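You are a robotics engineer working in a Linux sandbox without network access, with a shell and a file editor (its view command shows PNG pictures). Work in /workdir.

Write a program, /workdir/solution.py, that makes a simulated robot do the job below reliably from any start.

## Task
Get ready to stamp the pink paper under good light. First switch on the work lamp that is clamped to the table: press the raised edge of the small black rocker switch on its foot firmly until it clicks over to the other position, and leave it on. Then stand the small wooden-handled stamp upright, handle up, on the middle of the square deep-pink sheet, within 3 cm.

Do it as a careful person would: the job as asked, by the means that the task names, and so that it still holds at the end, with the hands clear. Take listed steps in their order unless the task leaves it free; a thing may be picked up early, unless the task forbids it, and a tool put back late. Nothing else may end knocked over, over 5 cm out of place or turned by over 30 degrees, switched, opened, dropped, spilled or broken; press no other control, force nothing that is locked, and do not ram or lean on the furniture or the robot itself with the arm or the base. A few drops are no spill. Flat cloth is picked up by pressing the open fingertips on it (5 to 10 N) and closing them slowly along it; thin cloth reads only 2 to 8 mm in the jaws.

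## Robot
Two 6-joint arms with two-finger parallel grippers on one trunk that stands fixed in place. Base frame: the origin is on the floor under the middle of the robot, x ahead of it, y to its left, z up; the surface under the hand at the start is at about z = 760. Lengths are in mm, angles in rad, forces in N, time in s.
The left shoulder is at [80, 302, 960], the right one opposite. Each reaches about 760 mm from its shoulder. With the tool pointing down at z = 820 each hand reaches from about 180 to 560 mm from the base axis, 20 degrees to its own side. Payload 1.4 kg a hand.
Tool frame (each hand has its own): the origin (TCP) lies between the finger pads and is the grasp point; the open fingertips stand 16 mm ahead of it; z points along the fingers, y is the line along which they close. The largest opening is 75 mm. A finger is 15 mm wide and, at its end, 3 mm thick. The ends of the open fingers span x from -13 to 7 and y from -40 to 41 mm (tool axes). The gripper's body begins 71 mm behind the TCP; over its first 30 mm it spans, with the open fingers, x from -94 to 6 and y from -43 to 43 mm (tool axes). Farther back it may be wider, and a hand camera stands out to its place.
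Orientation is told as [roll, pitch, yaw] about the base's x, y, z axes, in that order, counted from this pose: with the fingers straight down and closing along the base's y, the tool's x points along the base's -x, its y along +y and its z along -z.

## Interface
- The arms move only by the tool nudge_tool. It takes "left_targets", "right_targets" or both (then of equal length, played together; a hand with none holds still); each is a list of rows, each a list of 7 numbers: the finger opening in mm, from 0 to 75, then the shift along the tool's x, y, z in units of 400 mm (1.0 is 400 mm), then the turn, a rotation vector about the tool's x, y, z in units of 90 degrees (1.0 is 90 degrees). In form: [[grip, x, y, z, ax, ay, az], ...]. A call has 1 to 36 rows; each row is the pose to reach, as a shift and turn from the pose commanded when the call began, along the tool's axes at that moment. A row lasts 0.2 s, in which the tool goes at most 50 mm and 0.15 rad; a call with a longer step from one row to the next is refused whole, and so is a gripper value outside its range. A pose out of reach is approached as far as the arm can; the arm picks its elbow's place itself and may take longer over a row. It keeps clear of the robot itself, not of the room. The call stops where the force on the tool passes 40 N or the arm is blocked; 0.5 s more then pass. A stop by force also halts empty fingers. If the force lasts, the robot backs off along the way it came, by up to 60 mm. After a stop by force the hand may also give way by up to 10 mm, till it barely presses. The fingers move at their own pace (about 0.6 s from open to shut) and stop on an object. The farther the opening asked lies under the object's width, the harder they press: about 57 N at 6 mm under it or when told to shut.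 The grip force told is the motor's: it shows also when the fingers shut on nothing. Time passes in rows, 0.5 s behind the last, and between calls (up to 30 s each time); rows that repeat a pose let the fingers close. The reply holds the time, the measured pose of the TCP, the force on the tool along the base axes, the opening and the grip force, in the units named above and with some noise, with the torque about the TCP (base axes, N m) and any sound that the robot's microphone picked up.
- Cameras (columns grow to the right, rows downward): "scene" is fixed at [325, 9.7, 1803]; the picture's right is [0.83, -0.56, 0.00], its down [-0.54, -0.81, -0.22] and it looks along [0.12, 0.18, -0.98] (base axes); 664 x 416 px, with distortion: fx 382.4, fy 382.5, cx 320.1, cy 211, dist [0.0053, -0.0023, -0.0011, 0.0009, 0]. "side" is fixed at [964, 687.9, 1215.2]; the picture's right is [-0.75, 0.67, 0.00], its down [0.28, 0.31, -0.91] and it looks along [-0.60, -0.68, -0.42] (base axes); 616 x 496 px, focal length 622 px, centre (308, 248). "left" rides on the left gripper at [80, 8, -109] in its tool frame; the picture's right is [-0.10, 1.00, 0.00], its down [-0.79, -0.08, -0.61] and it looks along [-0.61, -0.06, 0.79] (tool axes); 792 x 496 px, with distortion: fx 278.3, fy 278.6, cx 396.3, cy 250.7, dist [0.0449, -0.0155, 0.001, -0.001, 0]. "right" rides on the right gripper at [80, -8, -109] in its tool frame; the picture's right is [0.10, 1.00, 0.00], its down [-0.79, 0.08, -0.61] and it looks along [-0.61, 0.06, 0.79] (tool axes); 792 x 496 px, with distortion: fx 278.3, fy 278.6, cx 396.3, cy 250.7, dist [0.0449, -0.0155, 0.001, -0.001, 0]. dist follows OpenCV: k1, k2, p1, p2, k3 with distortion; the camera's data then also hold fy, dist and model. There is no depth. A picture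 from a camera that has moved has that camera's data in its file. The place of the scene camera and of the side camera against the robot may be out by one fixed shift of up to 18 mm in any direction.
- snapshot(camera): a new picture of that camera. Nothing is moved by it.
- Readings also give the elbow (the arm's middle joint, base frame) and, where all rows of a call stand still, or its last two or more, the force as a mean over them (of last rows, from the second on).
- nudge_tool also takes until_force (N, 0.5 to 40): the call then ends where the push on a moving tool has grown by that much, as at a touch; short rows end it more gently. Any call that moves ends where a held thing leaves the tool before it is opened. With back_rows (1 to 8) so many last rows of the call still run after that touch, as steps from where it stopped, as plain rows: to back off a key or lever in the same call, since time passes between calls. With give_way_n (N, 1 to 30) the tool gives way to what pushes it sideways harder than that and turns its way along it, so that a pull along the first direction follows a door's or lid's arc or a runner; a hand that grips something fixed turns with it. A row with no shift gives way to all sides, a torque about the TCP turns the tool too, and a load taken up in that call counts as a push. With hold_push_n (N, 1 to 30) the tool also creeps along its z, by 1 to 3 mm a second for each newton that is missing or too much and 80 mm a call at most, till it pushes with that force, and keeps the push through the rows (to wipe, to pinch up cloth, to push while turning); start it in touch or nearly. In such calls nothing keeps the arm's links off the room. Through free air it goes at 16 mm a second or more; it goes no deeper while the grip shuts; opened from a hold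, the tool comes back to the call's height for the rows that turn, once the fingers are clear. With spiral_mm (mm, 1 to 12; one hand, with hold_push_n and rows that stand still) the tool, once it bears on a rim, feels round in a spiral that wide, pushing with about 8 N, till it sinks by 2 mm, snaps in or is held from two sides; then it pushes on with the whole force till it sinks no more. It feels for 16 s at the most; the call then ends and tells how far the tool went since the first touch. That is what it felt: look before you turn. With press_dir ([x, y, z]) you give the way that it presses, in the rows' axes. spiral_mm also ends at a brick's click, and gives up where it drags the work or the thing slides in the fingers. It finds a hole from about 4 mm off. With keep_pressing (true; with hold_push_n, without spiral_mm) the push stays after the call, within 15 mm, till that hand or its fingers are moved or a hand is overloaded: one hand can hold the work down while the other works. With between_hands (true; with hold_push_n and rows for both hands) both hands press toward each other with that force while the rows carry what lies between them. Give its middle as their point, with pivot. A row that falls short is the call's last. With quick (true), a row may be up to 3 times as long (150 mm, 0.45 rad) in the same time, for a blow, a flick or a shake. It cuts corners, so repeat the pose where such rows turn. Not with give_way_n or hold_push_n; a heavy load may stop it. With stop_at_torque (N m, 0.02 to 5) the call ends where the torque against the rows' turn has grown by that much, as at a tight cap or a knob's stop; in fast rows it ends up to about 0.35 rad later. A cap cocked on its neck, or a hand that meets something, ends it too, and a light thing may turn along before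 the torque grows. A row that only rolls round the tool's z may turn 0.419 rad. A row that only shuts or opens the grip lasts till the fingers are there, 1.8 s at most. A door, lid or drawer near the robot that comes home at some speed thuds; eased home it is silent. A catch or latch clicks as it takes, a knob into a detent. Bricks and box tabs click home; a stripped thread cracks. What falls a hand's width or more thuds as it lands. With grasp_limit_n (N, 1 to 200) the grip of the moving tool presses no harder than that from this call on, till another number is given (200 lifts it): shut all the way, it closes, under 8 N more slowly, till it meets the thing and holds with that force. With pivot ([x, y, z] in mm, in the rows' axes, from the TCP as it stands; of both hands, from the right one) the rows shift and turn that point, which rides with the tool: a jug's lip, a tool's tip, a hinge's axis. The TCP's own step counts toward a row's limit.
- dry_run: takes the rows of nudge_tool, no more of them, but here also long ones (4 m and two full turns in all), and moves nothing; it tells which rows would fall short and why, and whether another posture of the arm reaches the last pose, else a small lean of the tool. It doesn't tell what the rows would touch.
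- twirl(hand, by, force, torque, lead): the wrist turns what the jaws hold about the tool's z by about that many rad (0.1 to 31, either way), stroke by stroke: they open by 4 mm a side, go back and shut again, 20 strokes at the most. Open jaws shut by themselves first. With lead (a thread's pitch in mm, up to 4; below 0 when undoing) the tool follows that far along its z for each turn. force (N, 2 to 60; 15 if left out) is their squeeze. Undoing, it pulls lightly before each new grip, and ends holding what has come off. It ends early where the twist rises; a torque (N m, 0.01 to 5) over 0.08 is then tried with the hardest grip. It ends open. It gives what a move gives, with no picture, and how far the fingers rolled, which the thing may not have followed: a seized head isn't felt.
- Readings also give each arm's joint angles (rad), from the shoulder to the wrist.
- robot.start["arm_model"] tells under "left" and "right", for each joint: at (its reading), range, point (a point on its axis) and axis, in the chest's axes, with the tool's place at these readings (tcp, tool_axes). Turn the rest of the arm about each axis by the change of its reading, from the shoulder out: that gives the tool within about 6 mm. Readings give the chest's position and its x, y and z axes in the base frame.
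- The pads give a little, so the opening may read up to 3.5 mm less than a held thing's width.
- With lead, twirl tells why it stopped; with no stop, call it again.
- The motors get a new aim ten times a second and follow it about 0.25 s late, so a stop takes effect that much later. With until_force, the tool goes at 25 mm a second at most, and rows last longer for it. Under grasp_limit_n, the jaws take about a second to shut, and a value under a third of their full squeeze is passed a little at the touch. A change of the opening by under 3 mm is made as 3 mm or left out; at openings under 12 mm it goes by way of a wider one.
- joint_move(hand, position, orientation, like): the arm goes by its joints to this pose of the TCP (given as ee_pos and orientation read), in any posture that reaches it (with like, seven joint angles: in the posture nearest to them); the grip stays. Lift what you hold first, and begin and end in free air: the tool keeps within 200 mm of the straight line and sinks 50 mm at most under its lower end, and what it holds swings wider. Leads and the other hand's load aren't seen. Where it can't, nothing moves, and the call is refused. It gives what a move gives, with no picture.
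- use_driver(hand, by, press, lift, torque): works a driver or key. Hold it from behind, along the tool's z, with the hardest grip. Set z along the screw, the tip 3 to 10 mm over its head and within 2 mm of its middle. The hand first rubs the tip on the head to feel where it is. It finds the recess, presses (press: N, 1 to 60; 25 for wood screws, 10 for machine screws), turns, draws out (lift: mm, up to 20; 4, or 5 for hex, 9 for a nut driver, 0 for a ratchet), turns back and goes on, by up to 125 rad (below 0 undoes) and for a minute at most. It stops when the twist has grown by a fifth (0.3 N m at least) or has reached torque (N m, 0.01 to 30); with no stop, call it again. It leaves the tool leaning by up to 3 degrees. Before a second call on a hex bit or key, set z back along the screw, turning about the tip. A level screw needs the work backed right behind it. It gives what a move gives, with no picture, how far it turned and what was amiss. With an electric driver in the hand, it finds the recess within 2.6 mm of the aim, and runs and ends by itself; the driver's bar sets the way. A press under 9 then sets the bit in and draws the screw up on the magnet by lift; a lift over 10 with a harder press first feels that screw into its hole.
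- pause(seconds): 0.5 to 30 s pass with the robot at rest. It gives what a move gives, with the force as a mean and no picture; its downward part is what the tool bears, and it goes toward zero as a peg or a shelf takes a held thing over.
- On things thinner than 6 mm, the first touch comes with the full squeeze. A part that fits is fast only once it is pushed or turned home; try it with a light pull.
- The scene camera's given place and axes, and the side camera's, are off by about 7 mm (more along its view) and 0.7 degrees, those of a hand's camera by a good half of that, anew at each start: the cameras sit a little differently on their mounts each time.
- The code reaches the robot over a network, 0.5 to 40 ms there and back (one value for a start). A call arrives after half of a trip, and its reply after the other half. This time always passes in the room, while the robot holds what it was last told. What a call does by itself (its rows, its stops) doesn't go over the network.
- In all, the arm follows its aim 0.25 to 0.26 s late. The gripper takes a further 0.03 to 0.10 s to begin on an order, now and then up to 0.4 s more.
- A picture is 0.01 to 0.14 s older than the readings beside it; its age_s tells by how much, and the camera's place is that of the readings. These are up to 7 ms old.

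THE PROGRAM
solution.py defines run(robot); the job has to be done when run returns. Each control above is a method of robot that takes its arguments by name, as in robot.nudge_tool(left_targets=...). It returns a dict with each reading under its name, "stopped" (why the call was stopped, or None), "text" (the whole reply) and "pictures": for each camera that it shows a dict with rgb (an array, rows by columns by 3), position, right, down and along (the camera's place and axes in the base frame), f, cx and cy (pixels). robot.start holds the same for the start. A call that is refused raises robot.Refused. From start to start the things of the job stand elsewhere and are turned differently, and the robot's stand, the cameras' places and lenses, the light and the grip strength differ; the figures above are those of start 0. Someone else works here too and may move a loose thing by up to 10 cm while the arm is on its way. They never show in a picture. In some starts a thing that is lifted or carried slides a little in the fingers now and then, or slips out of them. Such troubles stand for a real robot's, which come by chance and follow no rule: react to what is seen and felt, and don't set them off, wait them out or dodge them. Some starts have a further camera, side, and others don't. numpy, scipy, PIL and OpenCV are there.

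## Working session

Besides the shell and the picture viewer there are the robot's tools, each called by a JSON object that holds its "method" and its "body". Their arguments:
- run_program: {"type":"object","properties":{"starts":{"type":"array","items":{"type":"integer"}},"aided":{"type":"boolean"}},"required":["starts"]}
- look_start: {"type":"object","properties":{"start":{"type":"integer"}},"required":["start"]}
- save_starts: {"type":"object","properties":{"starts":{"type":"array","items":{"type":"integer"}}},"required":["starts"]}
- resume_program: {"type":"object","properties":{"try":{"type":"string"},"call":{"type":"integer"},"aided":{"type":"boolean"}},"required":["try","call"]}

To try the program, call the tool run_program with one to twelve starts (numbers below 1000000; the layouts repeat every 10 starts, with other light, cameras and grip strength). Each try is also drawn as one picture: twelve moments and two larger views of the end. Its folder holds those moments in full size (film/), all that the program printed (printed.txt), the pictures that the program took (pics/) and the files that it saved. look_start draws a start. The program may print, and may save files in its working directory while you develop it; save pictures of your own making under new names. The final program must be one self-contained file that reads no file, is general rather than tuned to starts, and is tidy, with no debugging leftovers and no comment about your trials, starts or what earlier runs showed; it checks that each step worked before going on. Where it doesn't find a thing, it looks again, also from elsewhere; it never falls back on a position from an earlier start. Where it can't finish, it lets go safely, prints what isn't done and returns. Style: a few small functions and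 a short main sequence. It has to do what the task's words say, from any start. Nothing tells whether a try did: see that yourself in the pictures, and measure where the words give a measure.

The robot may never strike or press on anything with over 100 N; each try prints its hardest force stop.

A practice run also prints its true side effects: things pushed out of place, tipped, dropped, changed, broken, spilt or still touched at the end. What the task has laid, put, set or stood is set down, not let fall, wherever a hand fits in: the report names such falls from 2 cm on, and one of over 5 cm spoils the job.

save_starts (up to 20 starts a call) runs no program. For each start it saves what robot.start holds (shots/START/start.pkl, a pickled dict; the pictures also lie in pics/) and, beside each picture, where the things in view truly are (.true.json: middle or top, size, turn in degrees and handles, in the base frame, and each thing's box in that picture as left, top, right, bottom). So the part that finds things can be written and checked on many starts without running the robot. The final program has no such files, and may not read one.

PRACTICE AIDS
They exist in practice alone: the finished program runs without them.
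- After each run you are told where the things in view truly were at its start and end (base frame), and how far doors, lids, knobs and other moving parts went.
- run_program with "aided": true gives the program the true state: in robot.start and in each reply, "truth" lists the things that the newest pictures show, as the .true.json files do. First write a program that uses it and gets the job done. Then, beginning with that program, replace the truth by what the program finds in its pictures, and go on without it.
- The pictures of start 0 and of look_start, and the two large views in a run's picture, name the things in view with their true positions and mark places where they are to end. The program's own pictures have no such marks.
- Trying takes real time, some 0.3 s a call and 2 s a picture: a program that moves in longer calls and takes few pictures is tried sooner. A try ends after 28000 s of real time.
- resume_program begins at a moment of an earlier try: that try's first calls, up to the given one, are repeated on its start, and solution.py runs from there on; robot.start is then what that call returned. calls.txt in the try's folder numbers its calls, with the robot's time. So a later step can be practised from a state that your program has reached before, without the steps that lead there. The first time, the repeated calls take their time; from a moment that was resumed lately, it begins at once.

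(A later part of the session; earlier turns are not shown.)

```bash
cd /workdir; cat > summ.py <<'E'
import pickle, json, glob, numpy as np, sys
for s in range(20):
    d=pickle.load(open(f'shots/{s}/start.pkl','rb'))
    T={}
    for f in glob.glob(f'shots/{s}/pics/*.true.json'):
        for t in json.load(open(f))['things']: T[t['name']]=t
    print('---',s,list(d['pictures']),d['left_ee_pos'],d['right_ee_pos'],d['chest position'], d['pictures']['scene']['position'],d['pictures']['scene']['rgb'].shape, d['pictures']['left']['rgb'].shape, d['pictures']['left']['f'])
    for n in T:
        if n in('lamp switch','star stamp','pink sheet','lamp arm') or 'stamp' in n:
            print('  ',{k:v for k,v in T[n].items() if k not in('box','own_corners','moves','lies_open','top_z')})
    print('  ',[n for n in T])
E
python3 summ.py
python3 -c "
import cv2, numpy as np
for k,rng in enumerate([range(0,6),range(6,12)]):
    ims=[cv2.resize(cv2.imread(f'shots/{s}/pics/000_scene.png'),(664,416)) for s in rng]
    cv2.imwrite(f'/tmp/sc{k}.png',np.vstack([np.hstack(ims[i:i+2]) for i in (0,2,4)]))
"
```

```text
--- 0 ['scene', 'right', 'left', 'side'] [324.5, 334.8, 1016.6] [393.9, -302.2, 884.5] [-0.1, 0.0, 960.1] [ 325.     9.7 1803. ] (416, 664, 3) (496, 792, 3) 278.3
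   {'name': 'lamp switch', 'centre': [635.0, 361.0, 785.0], 'handles': [[635.0, 361.0, 789.0]], 'axis': [1.0, 0.0, 0.0], 'pivot': [635.0, 360.0, 783.0], 'now': -12.0, 'shut_open': [-12.0, 12.0]}
   {'name': 'star stamp', 'centre': [389.0, 64.0, 791.0], 'size': [34.0, 34.0, 62.0], 'yaw': 9.0, 'tilt': 0, 'foot_top_z': [760.0, 822.0]}
   {'name': 'pink sheet', 'centre': [770.0, 210.0, 760.0], 'corners': [[850.0, 143.0, 760.0], [837.0, 290.0, 760.0], [690.0, 277.0, 760.0], [703.0, 130.0, 760.0]]}
   {'name': 'lamp arm', 'centre': [635.0, 222.0, 1253.0], 'handles': [[635.0, 210.0, 1255.0]], 'axis': [0.0, 0.0, 1.0], 'pivot': [635.0, 410.0, 1255.0], 'now': 0.0, 'shut_open': [0.0, 60.0]}
   ['lamp switch', 'star stamp', 'pink sheet', 'green paper offcut', 'folded white sheet', 'pink paper offcut', 'purple paper offcut', 'lamp arm', 'pink woven strip', 'artificial rose posy', 'orange woven strip', 'woven paper mat', 'red mechanical pencil']
--- 1 ['scene', 'right', 'left', 'side'] [302.1, 255.4, 1016.3] [399.0, -301.5, 884.6] [0.2, 0.1, 960.1] [ 243.2  -38.6 1710. ] (416, 664, 3) (496, 792, 3) 278.3
   {'name': 'lamp switch', 'centre': [485.0, 211.0, 785.0], 'handles': [[485.0, 211.0, 789.0]], 'axis': [1.0, 0.0, 0.0], 'pivot': [485.0, 210.0, 783.0], 'now': -12.0, 'shut_open': [-12.0, 12.0]}
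   {'name': 'star stamp', 'centre': [394.0, -110.0, 791.0], 'size': [34.0, 34.0, 62.0], 'yaw': -32.0, 'tilt': 0, 'foot_top_z': [760.0, 822.0]}
   {'name': 'pink sheet', 'centre': [620.0, 60.0, 760.0], 'corners': [[700.0, -7.0, 760.0], [687.0, 140.0, 760.0], [540.0, 127.0, 760.0], [553.0, -20.0, 760.0]]}
   {'name': 'lamp arm', 'centre': [485.0, 72.0, 1253.0], 'handles': [[485.0, 60.0, 1255.0]], 'axis': [0.0, 0.0, 1.0], 'pivot': [485.0, 260.0, 1255.0], 'now': 0.0, 'shut_open': [0.0, 60.0]}
   ['lamp switch', 'star stamp', 'pink sheet', 'green paper offcut', 'pink paper offcut', 'purple paper offcut', 'pink woven strip', 'orange woven strip', 'woven paper mat', 'purple woven strip', 'white woven strip', 'artificial rose posy', 'folded white sheet', 'lamp head', 'lamp arm', 'eraser']
--- 2 ['scene', 'right', 'left', 'side'] [280.7, 279.6, 1016.1] [396.9, -299.5, 884.5] [0.2, -0.0, 960.0] [ 298.  -173.4 1715. ] (416, 664, 3) (496, 792, 3) 278.3
   {'name': 'lamp switch', 'centre': [485.0, 211.0, 785.0], 'handles': [[485.0, 211.0, 789.0]], 'axis': [1.0, 0.0, 0.0], 'pivot': [485.0, 210.0, 783.0], 'now': -12.0, 'shut_open': [-12.0, 12.0]}
   {'name': 'star stamp', 'centre': [297.0, 53.0, 791.0], 'size': [34.0, 34.0, 62.0], 'yaw': 100.0, 'tilt': 0, 'foot_top_z': [760.0, 822.0]}
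   {'name': 'pink sheet', 'centre': [620.0, 60.0, 760.0], 'corners': [[700.0, -7.0, 760.0], [687.0, 140.0, 760.0], [540.0, 127.0, 760.0], [553.0, -20.0, 760.0]]}
   {'name': 'lamp arm', 'centre': [485.0, 72.0, 1253.0], 'handles': [[485.0, 60.0, 1255.0]], 'axis': [0.0, 0.0, 1.0], 'pivot': [485.0, 260.0, 1255.0], 'now': 0.0, 'shut_open': [0.0, 60.0]}
   ['lamp switch', 'star stamp', 'pink sheet', 'green paper offcut', 'pink paper offcut', 'purple paper offcut', 'pink woven strip', 'orange woven strip', 'woven paper mat', 'purple woven strip', 'white woven strip', 'artificial rose posy', 'folded white sheet', 'lamp head', 'lamp arm', 'eraser']
--- 3 ['scene', 'right', 'left', 'side'] [302.6, 144.4, 1016.6] [263.1, -73.3, 1017.2] [-0.1, -0.1, 959.9] [ 314.1 -297.7 1979.3] (416, 664, 3) (496, 792, 3) 278.3
   {'name': 'lamp switch', 'centre': [585.0, 110.0, 785.0], 'handles': [[585.0, 111.0, 789.0]], 'axis': [1.0, 0.0, 0.0], 'pivot': [585.0, 110.0, 783.0], 'now': -12.0, 'shut_open': [-12.0, 12.0]}
   {'name': 'star stamp', 'centre': [567.0, -122.0, 791.0], 'size': [34.0, 34.0, 62.0], 'yaw': 61.0, 'tilt': 0, 'foot_top_z': [760.0, 822.0]}
   {'name': 'pink sheet', 'centre': [720.0, -40.0, 760.0], 'corners': [[800.0, -107.0, 760.0], [787.0, 40.0, 760.0], [640.0, 27.0, 760.0], [653.0, -120.0, 760.0]]}
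   {'name': 'lamp arm', 'centre': [585.0, -28.0, 1253.0], 'handles': [[585.0, -40.0, 1255.0]], 'axis': [0.0, 0.0, 1.0], 'pivot': [585.0, 160.0, 1255.0], 'now': 0.0, 'shut_open': [0.0, 60.0]}
   ['lamp switch', 'star stamp', 'pink sheet', 'left table drawer', 'lamp arm', 'lamp head', 'pink woven strip']
--- 4 ['scene', 'right', 'left', 'side'] [279.9, 435.9, 1015.4] [295.9, -149.2, 1016.3] [0.0, -0.2, 959.8] [ 248.   204.1 1816.4] (416, 664, 3) (496, 792, 3) 278.3
   {'name': 'lamp switch', 'centre': [585.0, 10.0, 785.0], 'handles': [[585.0, 11.0, 789.0]], 'axis': [1.0, 0.0, 0.0], 'pivot': [585.0, 10.0, 783.0], 'now': -12.0, 'shut_open': [-12.0, 12.0]}
   {'name': 'star stamp', 'centre': [333.0, -191.0, 791.0], 'size': [34.0, 34.0, 62.0], 'yaw': 153.0, 'tilt': 0, 'foot_top_z': [760.0, 822.0]}
   {'name': 'pink sheet', 'centre': [720.0, -140.0, 760.0], 'corners': [[800.0, -207.0, 760.0], [787.0, -60.0, 760.0], [640.0, -73.0, 760.0], [653.0, -220.0, 760.0]]}
   {'name': 'lamp arm', 'centre': [585.0, -128.0, 1253.0], 'handles': [[585.0, -140.0, 1255.0]], 'axis': [0.0, 0.0, 1.0], 'pivot': [585.0, 60.0, 1255.0], 'now': 0.0, 'shut_open': [0.0, 60.0]}
   ['lamp switch', 'star stamp', 'pink sheet', 'lamp arm', 'left table drawer', 'pink woven strip', 'lamp head', 'orange woven strip']
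--- 5 ['scene', 'right', 'left', 'side'] [282.2, 279.7, 1016.0] [268.6, -51.0, 1016.4] [-0.1, 0.0, 960.1] [ 123.8  208.1 1681.8] (416, 664, 3) (496, 792, 3) 278.3
   {'name': 'lamp switch', 'centre': [485.0, 210.0, 785.0], 'handles': [[485.0, 211.0, 789.0]], 'axis': [1.0, 0.0, 0.0], 'pivot': [485.0, 210.0, 783.0], 'now': -12.0, 'shut_open': [-12.0, 12.0]}
   {'name': 'star stamp', 'centre': [319.0, 107.0, 791.0], 'size': [34.0, 34.0, 62.0], 'yaw': -70.0, 'tilt': 0, 'foot_top_z': [760.0, 822.0]}
   {'name': 'pink sheet', 'centre': [620.0, 60.0, 760.0], 'corners': [[700.0, -7.0, 760.0], [687.0, 140.0, 760.0], [540.0, 127.0, 760.0], [553.0, -20.0, 760.0]]}
   {'name': 'lamp arm', 'centre': [485.0, 72.0, 1253.0], 'handles': [[485.0, 60.0, 1255.0]], 'axis': [0.0, 0.0, 1.0], 'pivot': [485.0, 260.0, 1255.0], 'now': 0.0, 'shut_open': [0.0, 60.0]}
   ['lamp switch', 'star stamp', 'pink sheet', 'lamp head', 'pink woven strip', 'lamp arm', 'orange woven strip', 'woven paper mat', 'purple woven strip', 'green paper offcut', 'pink paper offcut', 'white woven strip', 'purple paper offcut']
--- 6 ['scene', 'right', 'left', 'side'] [259.7, 82.2, 1016.8] [297.4, -149.0, 1016.7] [0.0, -0.1, 960.1] [  77.7  195.4 2052.8] (416, 664, 3) (496, 792, 3) 278.3
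   {'name': 'lamp switch', 'centre': [585.0, 10.0, 785.0], 'handles': [[585.0, 11.0, 789.0]], 'axis': [1.0, 0.0, 0.0], 'pivot': [585.0, 10.0, 783.0], 'now': -12.0, 'shut_open': [-12.0, 12.0]}
   {'name': 'star stamp', 'centre': [316.0, -154.0, 791.0], 'size': [34.0, 34.0, 62.0], 'yaw': 113.0, 'tilt': 0, 'foot_top_z': [760.0, 822.0]}
   {'name': 'pink sheet', 'centre': [720.0, -140.0, 760.0], 'corners': [[800.0, -207.0, 760.0], [787.0, -60.0, 760.0], [640.0, -73.0, 760.0], [653.0, -220.0, 760.0]]}
   {'name': 'lamp arm', 'centre': [585.0, -128.0, 1253.0], 'handles': [[585.0, -140.0, 1255.0]], 'axis': [0.0, 0.0, 1.0], 'pivot': [585.0, 60.0, 1255.0], 'now': 0.0, 'shut_open': [0.0, 60.0]}
   ['lamp switch', 'star stamp', 'pink sheet', 'lamp arm', 'left table drawer', 'pink woven strip', 'lamp head', 'orange woven strip']
--- 7 ['scene', 'right', 'left', 'side'] [233.2, 492.7, 1014.6] [265.4, -60.8, 1017.2] [0.2, 0.1, 959.8] [ 142.6  214.4 1742.6] (416, 664, 3) (496, 792, 3) 278.3
   {'name': 'lamp switch', 'centre': [535.0, 160.0, 785.0], 'handles': [[535.0, 161.0, 789.0]], 'axis': [1.0, 0.0, 0.0], 'pivot': [535.0, 160.0, 783.0], 'now': -12.0, 'shut_open': [-12.0, 12.0]}
   {'name': 'star stamp', 'centre': [367.0, -22.0, 791.0], 'size': [34.0, 34.0, 62.0], 'yaw': -166.0, 'tilt': 0, 'foot_top_z': [760.0, 822.0]}
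   {'name': 'pink sheet', 'centre': [670.0, 10.0, 760.0], 'corners': [[750.0, -57.0, 760.0], [737.0, 90.0, 760.0], [590.0, 77.0, 760.0], [603.0, -70.0, 760.0]]}
   {'name': 'lamp arm', 'centre': [535.0, 22.0, 1253.0], 'handles': [[535.0, 10.0, 1255.0]], 'axis': [0.0, 0.0, 1.0], 'pivot': [535.0, 210.0, 1255.0], 'now': 0.0, 'shut_open': [0.0, 60.0]}
   ['lamp switch', 'star stamp', 'pink sheet', 'lamp arm', 'left table drawer', 'lamp head', 'pink woven strip', 'orange woven strip', 'woven paper mat', 'purple woven strip', 'green paper offcut', 'white woven strip', 'pink paper offcut']
--- 8 ['scene', 'right', 'left', 'side'] [257.8, 300.1, 1015.7] [397.8, -302.0, 884.7] [0.0, 0.1, 960.1] [ 201.8  125.6 1710.7] (416, 664, 3) (496, 792, 3) 278.3
   {'name': 'lamp switch', 'centre': [485.0, 261.0, 785.0], 'handles': [[485.0, 261.0, 789.0]], 'axis': [1.0, 0.0, 0.0], 'pivot': [485.0, 260.0, 783.0], 'now': -12.0, 'shut_open': [-12.0, 12.0]}
   {'name': 'star stamp', 'centre': [392.0, 97.0, 791.0], 'size': [34.0, 34.0, 62.0], 'yaw': 16.0, 'tilt': 0, 'foot_top_z': [760.0, 822.0]}
   {'name': 'pink sheet', 'centre': [620.0, 110.0, 760.0], 'corners': [[700.0, 43.0, 760.0], [687.0, 190.0, 760.0], [540.0, 177.0, 760.0], [553.0, 30.0, 760.0]]}
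   {'name': 'lamp arm', 'centre': [485.0, 122.0, 1253.0], 'handles': [[485.0, 110.0, 1255.0]], 'axis': [0.0, 0.0, 1.0], 'pivot': [485.0, 310.0, 1255.0], 'now': 0.0, 'shut_open': [0.0, 60.0]}
   ['lamp switch', 'star stamp', 'pink sheet', 'green paper offcut', 'pink paper offcut', 'purple paper offcut', 'pink woven strip', 'artificial rose posy', 'folded white sheet', 'orange woven strip', 'woven paper mat', 'purple woven strip', 'white woven strip', 'lamp head', 'eraser', 'lamp arm']
--- 9 ['scene', 'right', 'left', 'side'] [275.0, 281.5, 1015.4] [396.6, -302.4, 884.5] [0.0, 0.1, 960.1] [ 172.4 -154.2 1749.9] (416, 664, 3) (496, 792, 3) 278.3
   {'name': 'lamp switch', 'centre': [485.0, 261.0, 785.0], 'handles': [[485.0, 261.0, 789.0]], 'axis': [1.0, 0.0, 0.0], 'pivot': [485.0, 260.0, 783.0], 'now': -12.0, 'shut_open': [-12.0, 12.0]}
   {'name': 'star stamp', 'centre': [251.0, -82.0, 791.0], 'size': [34.0, 34.0, 62.0], 'yaw': -32.0, 'tilt': 0, 'foot_top_z': [760.0, 822.0]}
   {'name': 'pink sheet', 'centre': [620.0, 110.0, 760.0], 'corners': [[700.0, 43.0, 760.0], [687.0, 190.0, 760.0], [540.0, 177.0, 760.0], [553.0, 30.0, 760.0]]}
   {'name': 'lamp arm', 'centre': [485.0, 122.0, 1253.0], 'handles': [[485.0, 110.0, 1255.0]], 'axis': [0.0, 0.0, 1.0], 'pivot': [485.0, 310.0, 1255.0], 'now': 0.0, 'shut_open': [0.0, 60.0]}
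   ['lamp switch', 'star stamp', 'pink sheet', 'green paper offcut', 'pink paper offcut', 'purple paper offcut', 'pink woven strip', 'artificial rose posy', 'folded white sheet', 'orange woven strip', 'woven paper mat', 'purple woven strip', 'white woven strip', 'lamp arm', 'lamp head', 'eraser']
--- 10 ['scene', 'right', 'left', 'side'] [323.0, 345.9, 1016.7] [393.6, -303.1, 884.3] [0.1, -0.0, 960.0] [ 229.1 -147.9 1760.3] (416, 664, 3) (496, 792, 3) 278.3
   {'name': 'lamp switch', 'centre': [635.0, 361.0, 785.0], 'handles': [[635.0, 361.0, 789.0]], 'axis': [1.0, 0.0, 0.0], 'pivot': [635.0, 360.0, 783.0], 'now': -12.0, 'shut_open': [-12.0, 12.0]}
   {'name': 'star stamp', 'centre': [389.0, 64.0, 791.0], 'size': [34.0, 34.0, 62.0], 'yaw': 9.0, 'tilt': 0, 'foot_top_z': [760.0, 822.0]}
   {'name': 'pink sheet', 'centre': [770.0, 210.0, 760.0], 'corners': [[850.0, 143.0, 760.0], [837.0, 290.0, 760.0], [690.0, 277.0, 760.0], [703.0, 130.0, 760.0]]}
   {'name': 'lamp arm', 'centre': [635.0, 222.0, 1253.0], 'handles': [[635.0, 210.0, 1255.0]], 'axis': [0.0, 0.0, 1.0], 'pivot': [635.0, 410.0, 1255.0], 'now': 0.0, 'shut_open': [0.0, 60.0]}
   ['lamp switch', 'star stamp', 'pink sheet', 'middle table drawer', 'green paper offcut', 'folded white sheet', 'pink paper offcut', 'purple paper offcut', 'lamp arm', 'pink woven strip', 'artificial rose posy', 'orange woven strip', 'woven paper mat', 'red mechanical pencil']
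--- 11 ['scene', 'right', 'left', 'side'] [321.9, 228.9, 1016.7] [265.0, -62.3, 1017.6] [0.0, 0.0, 960.0] [ 447.2  197.7 1687.6] (416, 664, 3) (496, 792, 3) 278.3
   {'name': 'lamp switch', 'centre': [485.0, 210.0, 785.0], 'handles': [[485.0, 211.0, 789.0]], 'axis': [1.0, 0.0, 0.0], 'pivot': [485.0, 210.0, 783.0], 'now': -12.0, 'shut_open': [-12.0, 12.0]}
   {'name': 'star stamp', 'centre': [394.0, -110.0, 791.0], 'size': [34.0, 34.0, 62.0], 'yaw': -32.0, 'tilt': 0, 'foot_top_z': [760.0, 822.0]}
   {'name': 'pink sheet', 'centre': [620.0, 60.0, 760.0], 'corners': [[700.0, -7.0, 760.0], [687.0, 140.0, 760.0], [540.0, 127.0, 760.0], [553.0, -20.0, 760.0]]}
   {'name': 'lamp arm', 'centre': [485.0, 72.0, 1253.0], 'handles': [[485.0, 60.0, 1255.0]], 'axis': [0.0, 0.0, 1.0], 'pivot': [485.0, 260.0, 1255.0], 'now': 0.0, 'shut_open': [0.0, 60.0]}
   ['lamp switch', 'star stamp', 'pink sheet', 'lamp head', 'lamp arm', 'pink woven strip', 'orange woven strip', 'woven paper mat', 'green paper offcut', 'purple woven strip', 'pink paper offcut', 'white woven strip', 'purple paper offcut']
--- 12 ['scene', 'right', 'left', 'side'] [317.5, 234.5, 1016.6] [396.6, -297.3, 884.6] [-0.2, 0.2, 959.9] [ 387.3 -283.5 1702.1] (416, 664, 3) (496, 792, 3) 278.3
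   {'name': 'lamp switch', 'centre': [485.0, 211.0, 785.0], 'handles': [[485.0, 211.0, 789.0]], 'axis': [1.0, 0.0, 0.0], 'pivot': [485.0, 210.0, 783.0], 'now': -12.0, 'shut_open': [-12.0, 12.0]}
   {'name': 'star stamp', 'centre': [297.0, 53.0, 791.0], 'size': [34.0, 34.0, 62.0], 'yaw': 100.0, 'tilt': 0, 'foot_top_z': [760.0, 822.0]}
   {'name': 'pink sheet', 'centre': [620.0, 60.0, 760.0], 'corners': [[700.0, -7.0, 760.0], [687.0, 140.0, 760.0], [540.0, 127.0, 760.0], [553.0, -20.0, 760.0]]}
   {'name': 'lamp arm', 'centre': [485.0, 72.0, 1253.0], 'handles': [[485.0, 60.0, 1255.0]], 'axis': [0.0, 0.0, 1.0], 'pivot': [485.0, 260.0, 1255.0], 'now': 0.0, 'shut_open': [0.0, 60.0]}
   ['lamp switch', 'star stamp', 'pink sheet', 'green paper offcut', 'pink paper offcut', 'purple paper offcut', 'pink woven strip', 'orange woven strip', 'woven paper mat', 'purple woven strip', 'white woven strip', 'artificial rose posy', 'folded white sheet', 'lamp arm', 'lamp head', 'eraser']
--- 13 ['scene', 'right', 'left', 'side'] [253.3, 104.5, 1016.4] [260.9, -80.4, 1017.0] [-0.1, 0.1, 960.0] [ 666.2 -238.4 1628. ] (416, 664, 3) (496, 792, 3) 278.3
   {'name': 'lamp switch', 'centre': [585.0, 110.0, 785.0], 'handles': [[585.0, 111.0, 789.0]], 'axis': [1.0, 0.0, 0.0], 'pivot': [585.0, 110.0, 783.0], 'now': -12.0, 'shut_open': [-12.0, 12.0]}
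   {'name': 'star stamp', 'centre': [567.0, -122.0, 791.0], 'size': [34.0, 34.0, 62.0], 'yaw': 61.0, 'tilt': 0, 'foot_top_z': [760.0, 822.0]}
   {'name': 'pink sheet', 'centre': [720.0, -40.0, 760.0], 'corners': [[800.0, -107.0, 760.0], [787.0, 40.0, 760.0], [640.0, 27.0, 760.0], [653.0, -120.0, 760.0]]}
   {'name': 'lamp arm', 'centre': [585.0, -28.0, 1253.0], 'handles': [[585.0, -40.0, 1255.0]], 'axis': [0.0, 0.0, 1.0], 'pivot': [585.0, 160.0, 1255.0], 'now': 0.0, 'shut_open': [0.0, 60.0]}
   ['lamp switch', 'star stamp', 'pink sheet', 'left table drawer', 'lamp arm', 'lamp head', 'pink woven strip']
--- 14 ['scene', 'right', 'left', 'side'] [258.7, 81.4, 1016.8] [288.7, -162.9, 1016.2] [0.1, 0.0, 960.0] [ 714.5  -38.9 1698.9] (416, 664, 3) (496, 792, 3) 278.3
   {'name': 'lamp switch', 'centre': [585.0, 10.0, 785.0], 'handles': [[585.0, 11.0, 789.0]], 'axis': [1.0, 0.0, 0.0], 'pivot': [585.0, 10.0, 783.0], 'now': -12.0, 'shut_open': [-12.0, 12.0]}
   {'name': 'star stamp', 'centre': [333.0, -191.0, 791.0], 'size': [34.0, 34.0, 62.0], 'yaw': 153.0, 'tilt': 0, 'foot_top_z': [760.0, 822.0]}
   {'name': 'pink sheet', 'centre': [720.0, -140.0, 760.0], 'corners': [[800.0, -207.0, 760.0], [787.0, -60.0, 760.0], [640.0, -73.0, 760.0], [653.0, -220.0, 760.0]]}
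   {'name': 'lamp arm', 'centre': [585.0, -128.0, 1253.0], 'handles': [[585.0, -140.0, 1255.0]], 'axis': [0.0, 0.0, 1.0], 'pivot': [585.0, 60.0, 1255.0], 'now': 0.0, 'shut_open': [0.0, 60.0]}
   ['lamp switch', 'star stamp', 'pink sheet', 'lamp arm', 'left table drawer', 'pink woven strip', 'lamp head', 'orange woven strip']
--- 15 ['scene', 'right', 'left', 'side'] [285.7, 275.6, 1016.1] [396.6, -302.5, 884.2] [0.2, 0.2, 960.1] [ 113.6  -80.7 1687.6] (416, 664, 3) (496, 792, 3) 278.3
   {'name': 'lamp switch', 'centre': [485.0, 211.0, 785.0], 'handles': [[485.0, 211.0, 789.0]], 'axis': [1.0, 0.0, 0.0], 'pivot': [485.0, 210.0, 783.0], 'now': -12.0, 'shut_open': [-12.0, 12.0]}
   {'name': 'star stamp', 'centre': [319.0, 107.0, 791.0], 'size': [34.0, 34.0, 62.0], 'yaw': -70.0, 'tilt': 0, 'foot_top_z': [760.0, 822.0]}
   {'name': 'pink sheet', 'centre': [620.0, 60.0, 760.0], 'corners': [[700.0, -7.0, 760.0], [687.0, 140.0, 760.0], [540.0, 127.0, 760.0], [553.0, -20.0, 760.0]]}
   {'name': 'lamp arm', 'centre': [485.0, 72.0, 1253.0], 'handles': [[485.0, 60.0, 1255.0]], 'axis': [0.0, 0.0, 1.0], 'pivot': [485.0, 260.0, 1255.0], 'now': 0.0, 'shut_open': [0.0, 60.0]}
   ['lamp switch', 'star stamp', 'pink sheet', 'green paper offcut', 'pink paper offcut', 'purple paper offcut', 'pink woven strip', 'orange woven strip', 'woven paper mat', 'purple woven strip', 'white woven strip', 'artificial rose posy', 'folded white sheet', 'lamp head', 'lamp arm', 'eraser']
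--- 16 ['scene', 'right', 'left', 'side'] [278.0, 439.3, 1014.8] [277.4, -185.6, 1016.6] [0.0, 0.1, 960.2] [ 202.2   35.  1823.3] (416, 664, 3) (496, 792, 3) 278.3
   {'name': 'lamp switch', 'centre': [585.0, 10.0, 785.0], 'handles': [[585.0, 11.0, 789.0]], 'axis': [1.0, 0.0, 0.0], 'pivot': [585.0, 10.0, 783.0], 'now': -12.0, 'shut_open': [-12.0, 12.0]}
   {'name': 'star stamp', 'centre': [316.0, -154.0, 791.0], 'size': [34.0, 34.0, 62.0], 'yaw': 113.0, 'tilt': 0, 'foot_top_z': [760.0, 822.0]}
   {'name': 'pink sheet', 'centre': [720.0, -140.0, 760.0], 'corners': [[800.0, -207.0, 760.0], [787.0, -60.0, 760.0], [640.0, -73.0, 760.0], [653.0, -220.0, 760.0]]}
   {'name': 'lamp arm', 'centre': [585.0, -128.0, 1253.0], 'handles': [[585.0, -140.0, 1255.0]], 'axis': [0.0, 0.0, 1.0], 'pivot': [585.0, 60.0, 1255.0], 'now': 0.0, 'shut_open': [0.0, 60.0]}
   ['lamp switch', 'star stamp', 'pink sheet', 'left table drawer', 'lamp arm', 'lamp head', 'pink woven strip', 'orange woven strip']
--- 17 ['scene', 'right', 'left', 'side'] [233.2, 493.1, 1014.7] [258.7, -88.4, 1016.9] [-0.0, 0.2, 959.9] [  40.5  360.1 2055.1] (416, 664, 3) (496, 792, 3) 278.3
   {'name': 'lamp switch', 'centre': [535.0, 161.0, 785.0], 'handles': [[535.0, 161.0, 789.0]], 'axis': [1.0, 0.0, 0.0], 'pivot': [535.0, 160.0, 783.0], 'now': -12.0, 'shut_open': [-12.0, 12.0]}
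   {'name': 'star stamp', 'centre': [367.0, -22.0, 791.0], 'size': [34.0, 34.0, 62.0], 'yaw': -166.0, 'tilt': 0, 'foot_top_z': [760.0, 822.0]}
   {'name': 'pink sheet', 'centre': [670.0, 10.0, 760.0], 'corners': [[750.0, -57.0, 760.0], [737.0, 90.0, 760.0], [590.0, 77.0, 760.0], [603.0, -70.0, 760.0]]}
   {'name': 'lamp arm', 'centre': [535.0, 22.0, 1253.0], 'handles': [[535.0, 10.0, 1255.0]], 'axis': [0.0, 0.0, 1.0], 'pivot': [535.0, 210.0, 1255.0], 'now': 0.0, 'shut_open': [0.0, 60.0]}
   ['lamp switch', 'star stamp', 'pink sheet', 'lamp head', 'left table drawer', 'pink woven strip', 'lamp arm', 'orange woven strip', 'woven paper mat', 'green paper offcut', 'purple woven strip', 'pink paper offcut', 'white woven strip']
--- 18 ['scene', 'right', 'left', 'side'] [293.8, 262.6, 1016.3] [268.9, -36.3, 1017.5] [0.1, -0.2, 959.9] [ 534.2  -95.3 1638.8] (416, 664, 3) (496, 792, 3) 278.3
   {'name': 'lamp switch', 'centre': [485.0, 260.0, 785.0], 'handles': [[485.0, 261.0, 789.0]], 'axis': [1.0, 0.0, 0.0], 'pivot': [485.0, 260.0, 783.0], 'now': -12.0, 'shut_open': [-12.0, 12.0]}
   {'name': 'star stamp', 'centre': [392.0, 97.0, 791.0], 'size': [34.0, 34.0, 62.0], 'yaw': 16.0, 'tilt': 0, 'foot_top_z': [760.0, 822.0]}
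   {'name': 'pink sheet', 'centre': [620.0, 110.0, 760.0], 'corners': [[700.0, 43.0, 760.0], [687.0, 190.0, 760.0], [540.0, 177.0, 760.0], [553.0, 30.0, 760.0]]}
   {'name': 'lamp arm', 'centre': [485.0, 122.0, 1253.0], 'handles': [[485.0, 110.0, 1255.0]], 'axis': [0.0, 0.0, 1.0], 'pivot': [485.0, 310.0, 1255.0], 'now': 0.0, 'shut_open': [0.0, 60.0]}
   ['lamp switch', 'star stamp', 'pink sheet', 'lamp head', 'pink woven strip', 'lamp arm', 'orange woven strip', 'green paper offcut', 'woven paper mat', 'purple woven strip', 'pink paper offcut', 'white woven strip', 'purple paper offcut']
--- 19 ['scene', 'right', 'left', 'side'] [293.7, 303.8, 1015.2] [271.0, -36.1, 1014.9] [-0.1, 0.0, 960.0] [ 248.7  125.9 1773.1] (416, 664, 3) (496, 792, 3) 278.3
   {'name': 'lamp switch', 'centre': [485.0, 260.0, 785.0], 'handles': [[485.0, 261.0, 789.0]], 'axis': [1.0, 0.0, 0.0], 'pivot': [485.0, 260.0, 783.0], 'now': -12.0, 'shut_open': [-12.0, 12.0]}
   {'name': 'star stamp', 'centre': [251.0, -82.0, 791.0], 'size': [34.0, 34.0, 62.0], 'yaw': -32.0, 'tilt': 0, 'foot_top_z': [760.0, 822.0]}
   {'name': 'pink sheet', 'centre': [620.0, 110.0, 760.0], 'corners': [[700.0, 43.0, 760.0], [687.0, 190.0, 760.0], [540.0, 177.0, 760.0], [553.0, 30.0, 760.0]]}
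   {'name': 'lamp arm', 'centre': [485.0, 122.0, 1253.0], 'handles': [[485.0, 110.0, 1255.0]], 'axis': [0.0, 0.0, 1.0], 'pivot': [485.0, 310.0, 1255.0], 'now': 0.0, 'shut_open': [0.0, 60.0]}
   ['lamp switch', 'star stamp', 'pink sheet', 'lamp head', 'pink woven strip', 'orange woven strip', 'lamp arm', 'green paper offcut', 'woven paper mat', 'purple woven strip', 'pink paper offcut', 'white woven strip', 'purple paper offcut']
```

View /tmp/sc0.png

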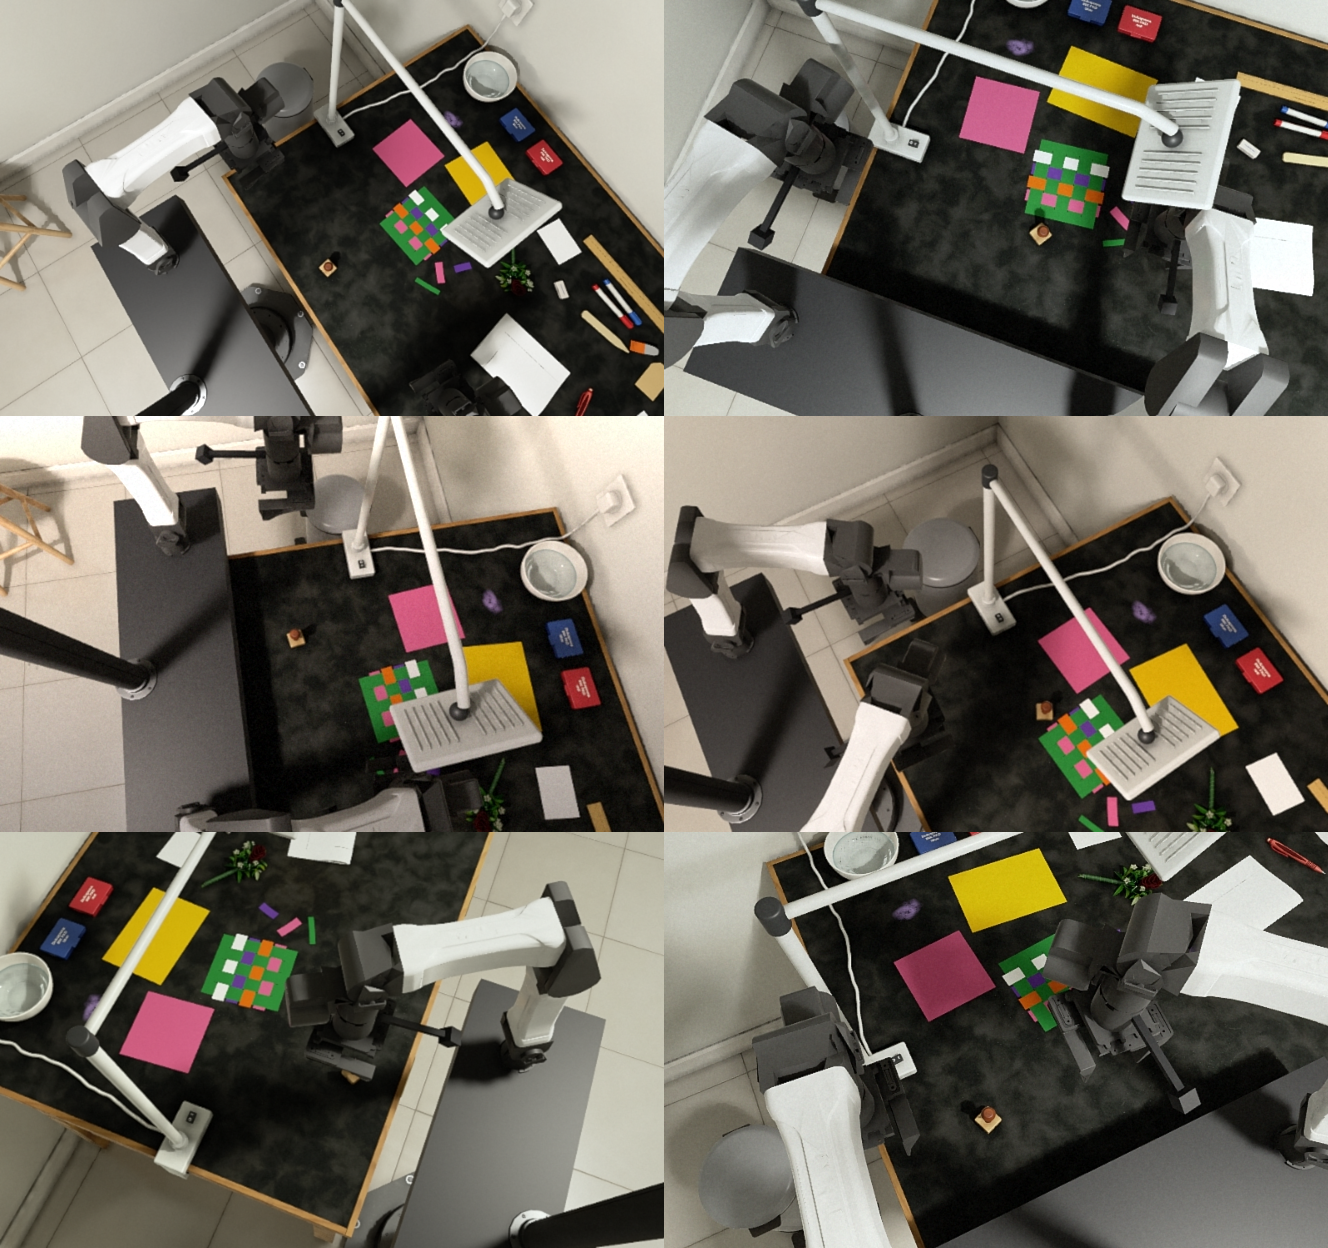

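View /tmp/sc1.png

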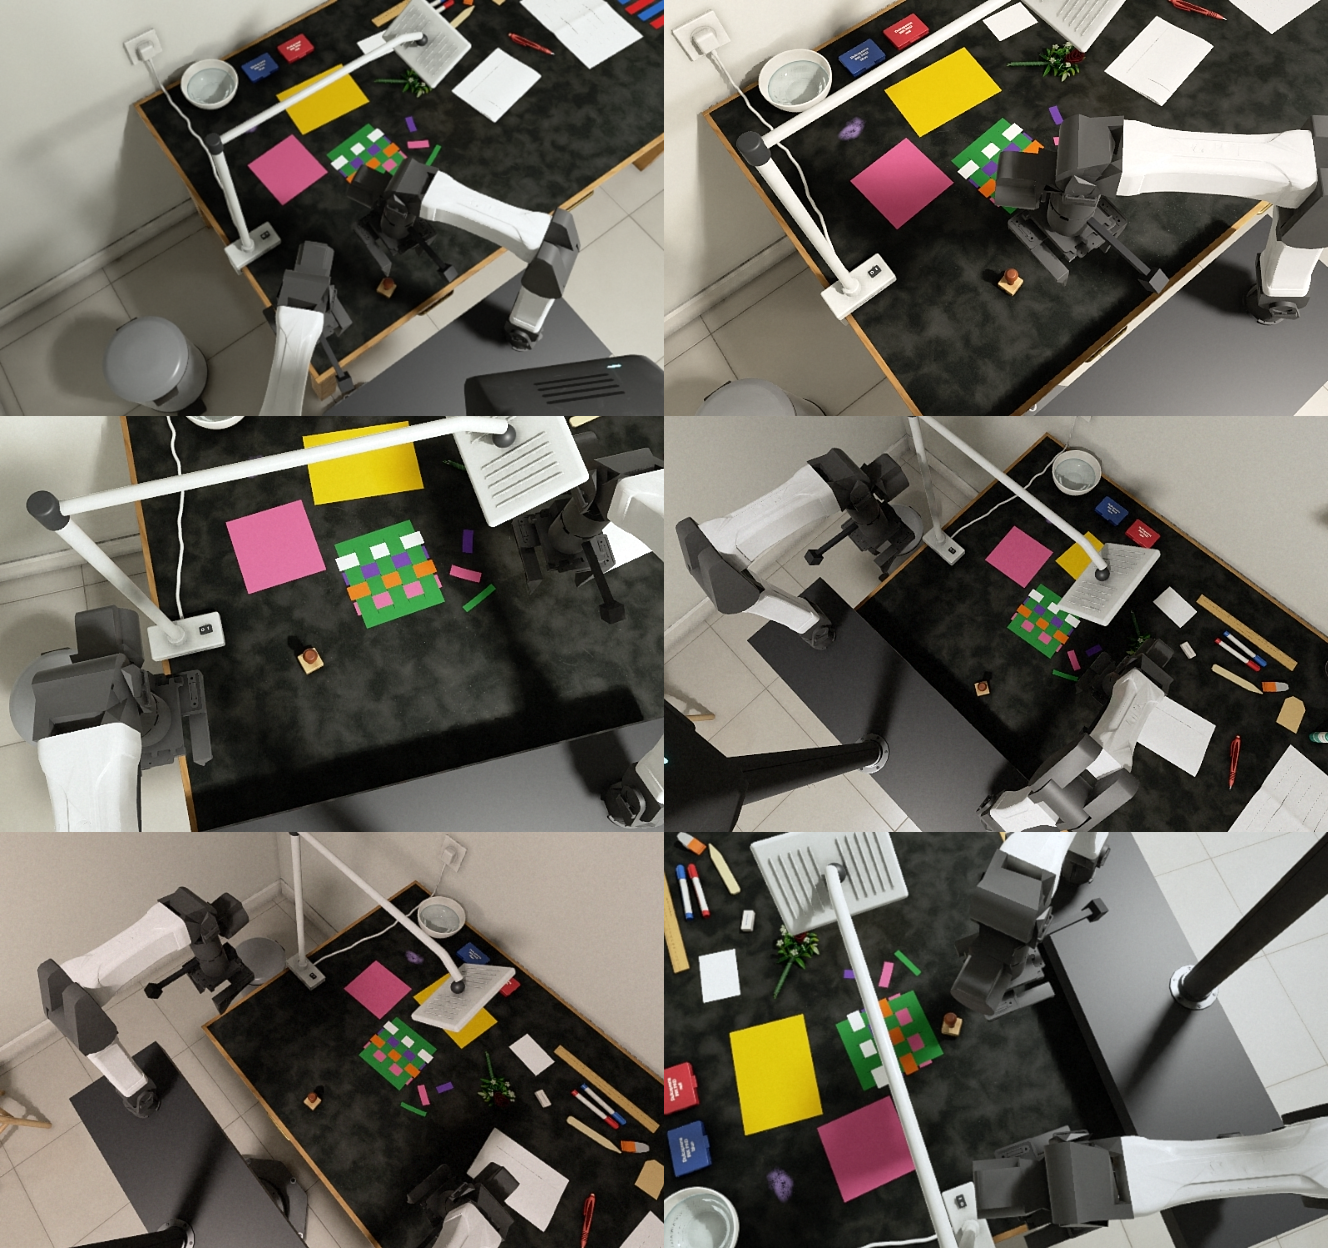

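```bash
cd /workdir; python3 -c "
import cv2, numpy as np
ims=[cv2.resize(cv2.imread(f'shots/{s}/pics/000_side.png'),(616,496)) for s in range(1,7)]
cv2.imwrite(f'/tmp/sd0.png',np.vstack([np.hstack(ims[i:i+3]) for i in (0,3)]))
ims=[cv2.imread(f'shots/{s}/pics/000_left.png') for s in (1,2,3,6,8,9)]
cv2.imwrite(f'/tmp/l0.png',np.vstack([np.hstack(ims[i:i+2]) for i in (0,2,4)]))
"
python3 -c "
import json,glob
for s in (1,3):
  T={}
  for f in glob.glob(f'/workdir/shots/{s}/pics/*.true.json'):
    for t in json.load(open(f))['things']: T[t['name']]=t
  for n in T:
    if 'lamp' in n or 'drawer' in n: print(T[n])
"
for s in $(seq 0 19); do python3 -c "
import json
for c in ('scene','side','left','right'):
  d=json.load(open('/workdir/shots/$s/pics/000_%s.json'%c)); print(c,d['f'],d.get('dist'), end=' | ')
print()"; done
```

```text
{'name': 'lamp switch', 'centre': [485.0, 211.0, 785.0], 'handles': [[485.0, 211.0, 789.0]], 'moves': 'turns', 'axis': [1.0, 0.0, 0.0], 'pivot': [485.0, 210.0, 783.0], 'now': -12.0, 'shut_open': [-12.0, 12.0], 'box': [361, 242, 376, 253]}
{'name': 'lamp head', 'centre': [484.0, -193.0, 1208.0], 'handles': [[484.0, -157.0, 1173.0]], 'moves': 'turns', 'axis': [1.0, 0.0, 0.0], 'pivot': [482.0, -181.0, 1220.0], 'now': 0.0, 'shut_open': [0.0, 45.0]}
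{'name': 'lamp arm', 'centre': [485.0, 72.0, 1253.0], 'handles': [[485.0, 60.0, 1255.0]], 'moves': 'turns', 'axis': [0.0, 0.0, 1.0], 'pivot': [485.0, 260.0, 1255.0], 'now': 0.0, 'shut_open': [0.0, 60.0]}
{'name': 'lamp switch', 'centre': [585.0, 110.0, 785.0], 'handles': [[585.0, 111.0, 789.0]], 'moves': 'turns', 'axis': [1.0, 0.0, 0.0], 'pivot': [585.0, 110.0, 783.0], 'now': -12.0, 'shut_open': [-12.0, 12.0], 'box': [378, 295, 391, 305]}
{'name': 'left table drawer', 'centre': [420.0, -160.0, 660.0], 'handles': [[231.0, -160.0, 675.0]], 'moves': 'slides', 'axis': [-1.0, 0.0, 0.0], 'now': -0.0, 'shut_open': [0.0, 320.0], 'box': [121, 62, 205, 74]}
{'name': 'lamp arm', 'centre': [585.0, -28.0, 1253.0], 'handles': [[585.0, -40.0, 1255.0]], 'moves': 'turns', 'axis': [0.0, 0.0, 1.0], 'pivot': [585.0, 160.0, 1255.0], 'now': 0.0, 'shut_open': [0.0, 60.0]}
{'name': 'lamp head', 'centre': [584.0, -293.0, 1208.0], 'handles': [[584.0, -257.0, 1173.0]], 'moves': 'turns', 'axis': [1.0, 0.0, 0.0], 'pivot': [582.0, -281.0, 1220.0], 'now': 0.0, 'shut_open': [0.0, 45.0]}
scene 382.4 [0.0053, -0.0023, -0.0011, 0.0009, 0] | side 621.7 None | left 278.3 [0.0449, -0.0155, 0.001, -0.001, 0] | right 278.3 [0.0449, -0.0155, 0.001, -0.001, 0] | 
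scene 449.6 [0.0053, -0.0023, -0.0011, 0.0009, 0] | side 643.1 None | left 278.3 [0.0449, -0.0155, 0.001, -0.001, 0] | right 278.3 [0.0449, -0.0155, 0.001, -0.001, 0] | 
scene 413.4 [0.0053, -0.0023, -0.0011, 0.0009, 0] | side 630.8 None | left 278.3 [0.0449, -0.0155, 0.001, -0.001, 0] | right 278.3 [0.0449, -0.0155, 0.001, -0.001, 0] | 
scene 571.3 [0.0053, -0.0023, -0.0011, 0.0009, 0] | side 681.4 None | left 278.3 [0.0449, -0.0155, 0.001, -0.001, 0] | right 278.3 [0.0449, -0.0155, 0.001, -0.001, 0] | 
scene 571.3 [0.0053, -0.0023, -0.0011, 0.0009, 0] | side 669.8 None | left 278.3 [0.0449, -0.0155, 0.001, -0.001, 0] | right 278.3 [0.0449, -0.0155, 0.001, -0.001, 0] | 
scene 528.7 [0.0053, -0.0023, -0.0011, 0.0009, 0] | side 654.7 None | left 278.3 [0.0449, -0.0155, 0.001, -0.001, 0] | right 278.3 [0.0449, -0.0155, 0.001, -0.001, 0] | 
scene 571.3 [0.0053, -0.0023, -0.0011, 0.0009, 0] | side 601.4 None | left 278.3 [0.0449, -0.0155, 0.001, -0.001, 0] | right 278.3 [0.0449, -0.0155, 0.001, -0.001, 0] | 
scene 571.3 [0.0053, -0.0023, -0.0011, 0.0009, 0] | side 678.8 None | left 278.3 [0.0449, -0.0155, 0.001, -0.001, 0] | right 278.3 [0.0449, -0.0155, 0.001, -0.001, 0] | 
scene 552.7 [0.0053, -0.0023, -0.0011, 0.0009, 0] | side 681.4 None | left 278.3 [0.0449, -0.0155, 0.001, -0.001, 0] | right 278.3 [0.0449, -0.0155, 0.001, -0.001, 0] | 
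scene 360.9 [0.0053, -0.0023, -0.0011, 0.0009, 0] | side 681.4 None | left 278.3 [0.0449, -0.0155, 0.001, -0.001, 0] | right 278.3 [0.0449, -0.0155, 0.001, -0.001, 0] | 
scene 376.6 [0.0053, -0.0023, -0.0011, 0.0009, 0] | side 539.7 None | left 278.3 [0.0449, -0.0155, 0.001, -0.001, 0] | right 278.3 [0.0449, -0.0155, 0.001, -0.001, 0] | 
scene 494.1 [0.0053, -0.0023, -0.0011, 0.0009, 0] | side 681.4 None | left 278.3 [0.0449, -0.0155, 0.001, -0.001, 0] | right 278.3 [0.0449, -0.0155, 0.001, -0.001, 0] | 
scene 571.3 [0.0053, -0.0023, -0.0011, 0.0009, 0] | side 681.4 None | left 278.3 [0.0449, -0.0155, 0.001, -0.001, 0] | right 278.3 [0.0449, -0.0155, 0.001, -0.001, 0] | 
scene 530.4 [0.0053, -0.0023, -0.0011, 0.0009, 0] | side 681.4 None | left 278.3 [0.0449, -0.0155, 0.001, -0.001, 0] | right 278.3 [0.0449, -0.0155, 0.001, -0.001, 0] | 
scene 411.1 [0.0053, -0.0023, -0.0011, 0.0009, 0] | side 630.2 None | left 278.3 [0.0449, -0.0155, 0.001, -0.001, 0] | right 278.3 [0.0449, -0.0155, 0.001, -0.001, 0] | 
scene 476.1 [0.0053, -0.0023, -0.0011, 0.0009, 0] | side 681.4 None | left 278.3 [0.0449, -0.0155, 0.001, -0.001, 0] | right 278.3 [0.0449, -0.0155, 0.001, -0.001, 0] | 
scene 365.6 [0.0053, -0.0023, -0.0011, 0.0009, 0] | side 555.3 None | left 278.3 [0.0449, -0.0155, 0.001, -0.001, 0] | right 278.3 [0.0449, -0.0155, 0.001, -0.001, 0] | 
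scene 571.3 [0.0053, -0.0023, -0.0011, 0.0009, 0] | side 576.6 None | left 278.3 [0.0449, -0.0155, 0.001, -0.001, 0] | right 278.3 [0.0449, -0.0155, 0.001, -0.001, 0] | 
scene 571.3 [0.0053, -0.0023, -0.0011, 0.0009, 0] | side 665.4 None | left 278.3 [0.0449, -0.0155, 0.001, -0.001, 0] | right 278.3 [0.0449, -0.0155, 0.001, -0.001, 0] | 
scene 571.3 [0.0053, -0.0023, -0.0011, 0.0009, 0] | side 559.6 None | left 278.3 [0.0449, -0.0155, 0.001, -0.001, 0] | right 278.3 [0.0449, -0.0155, 0.001, -0.001, 0] | 
```

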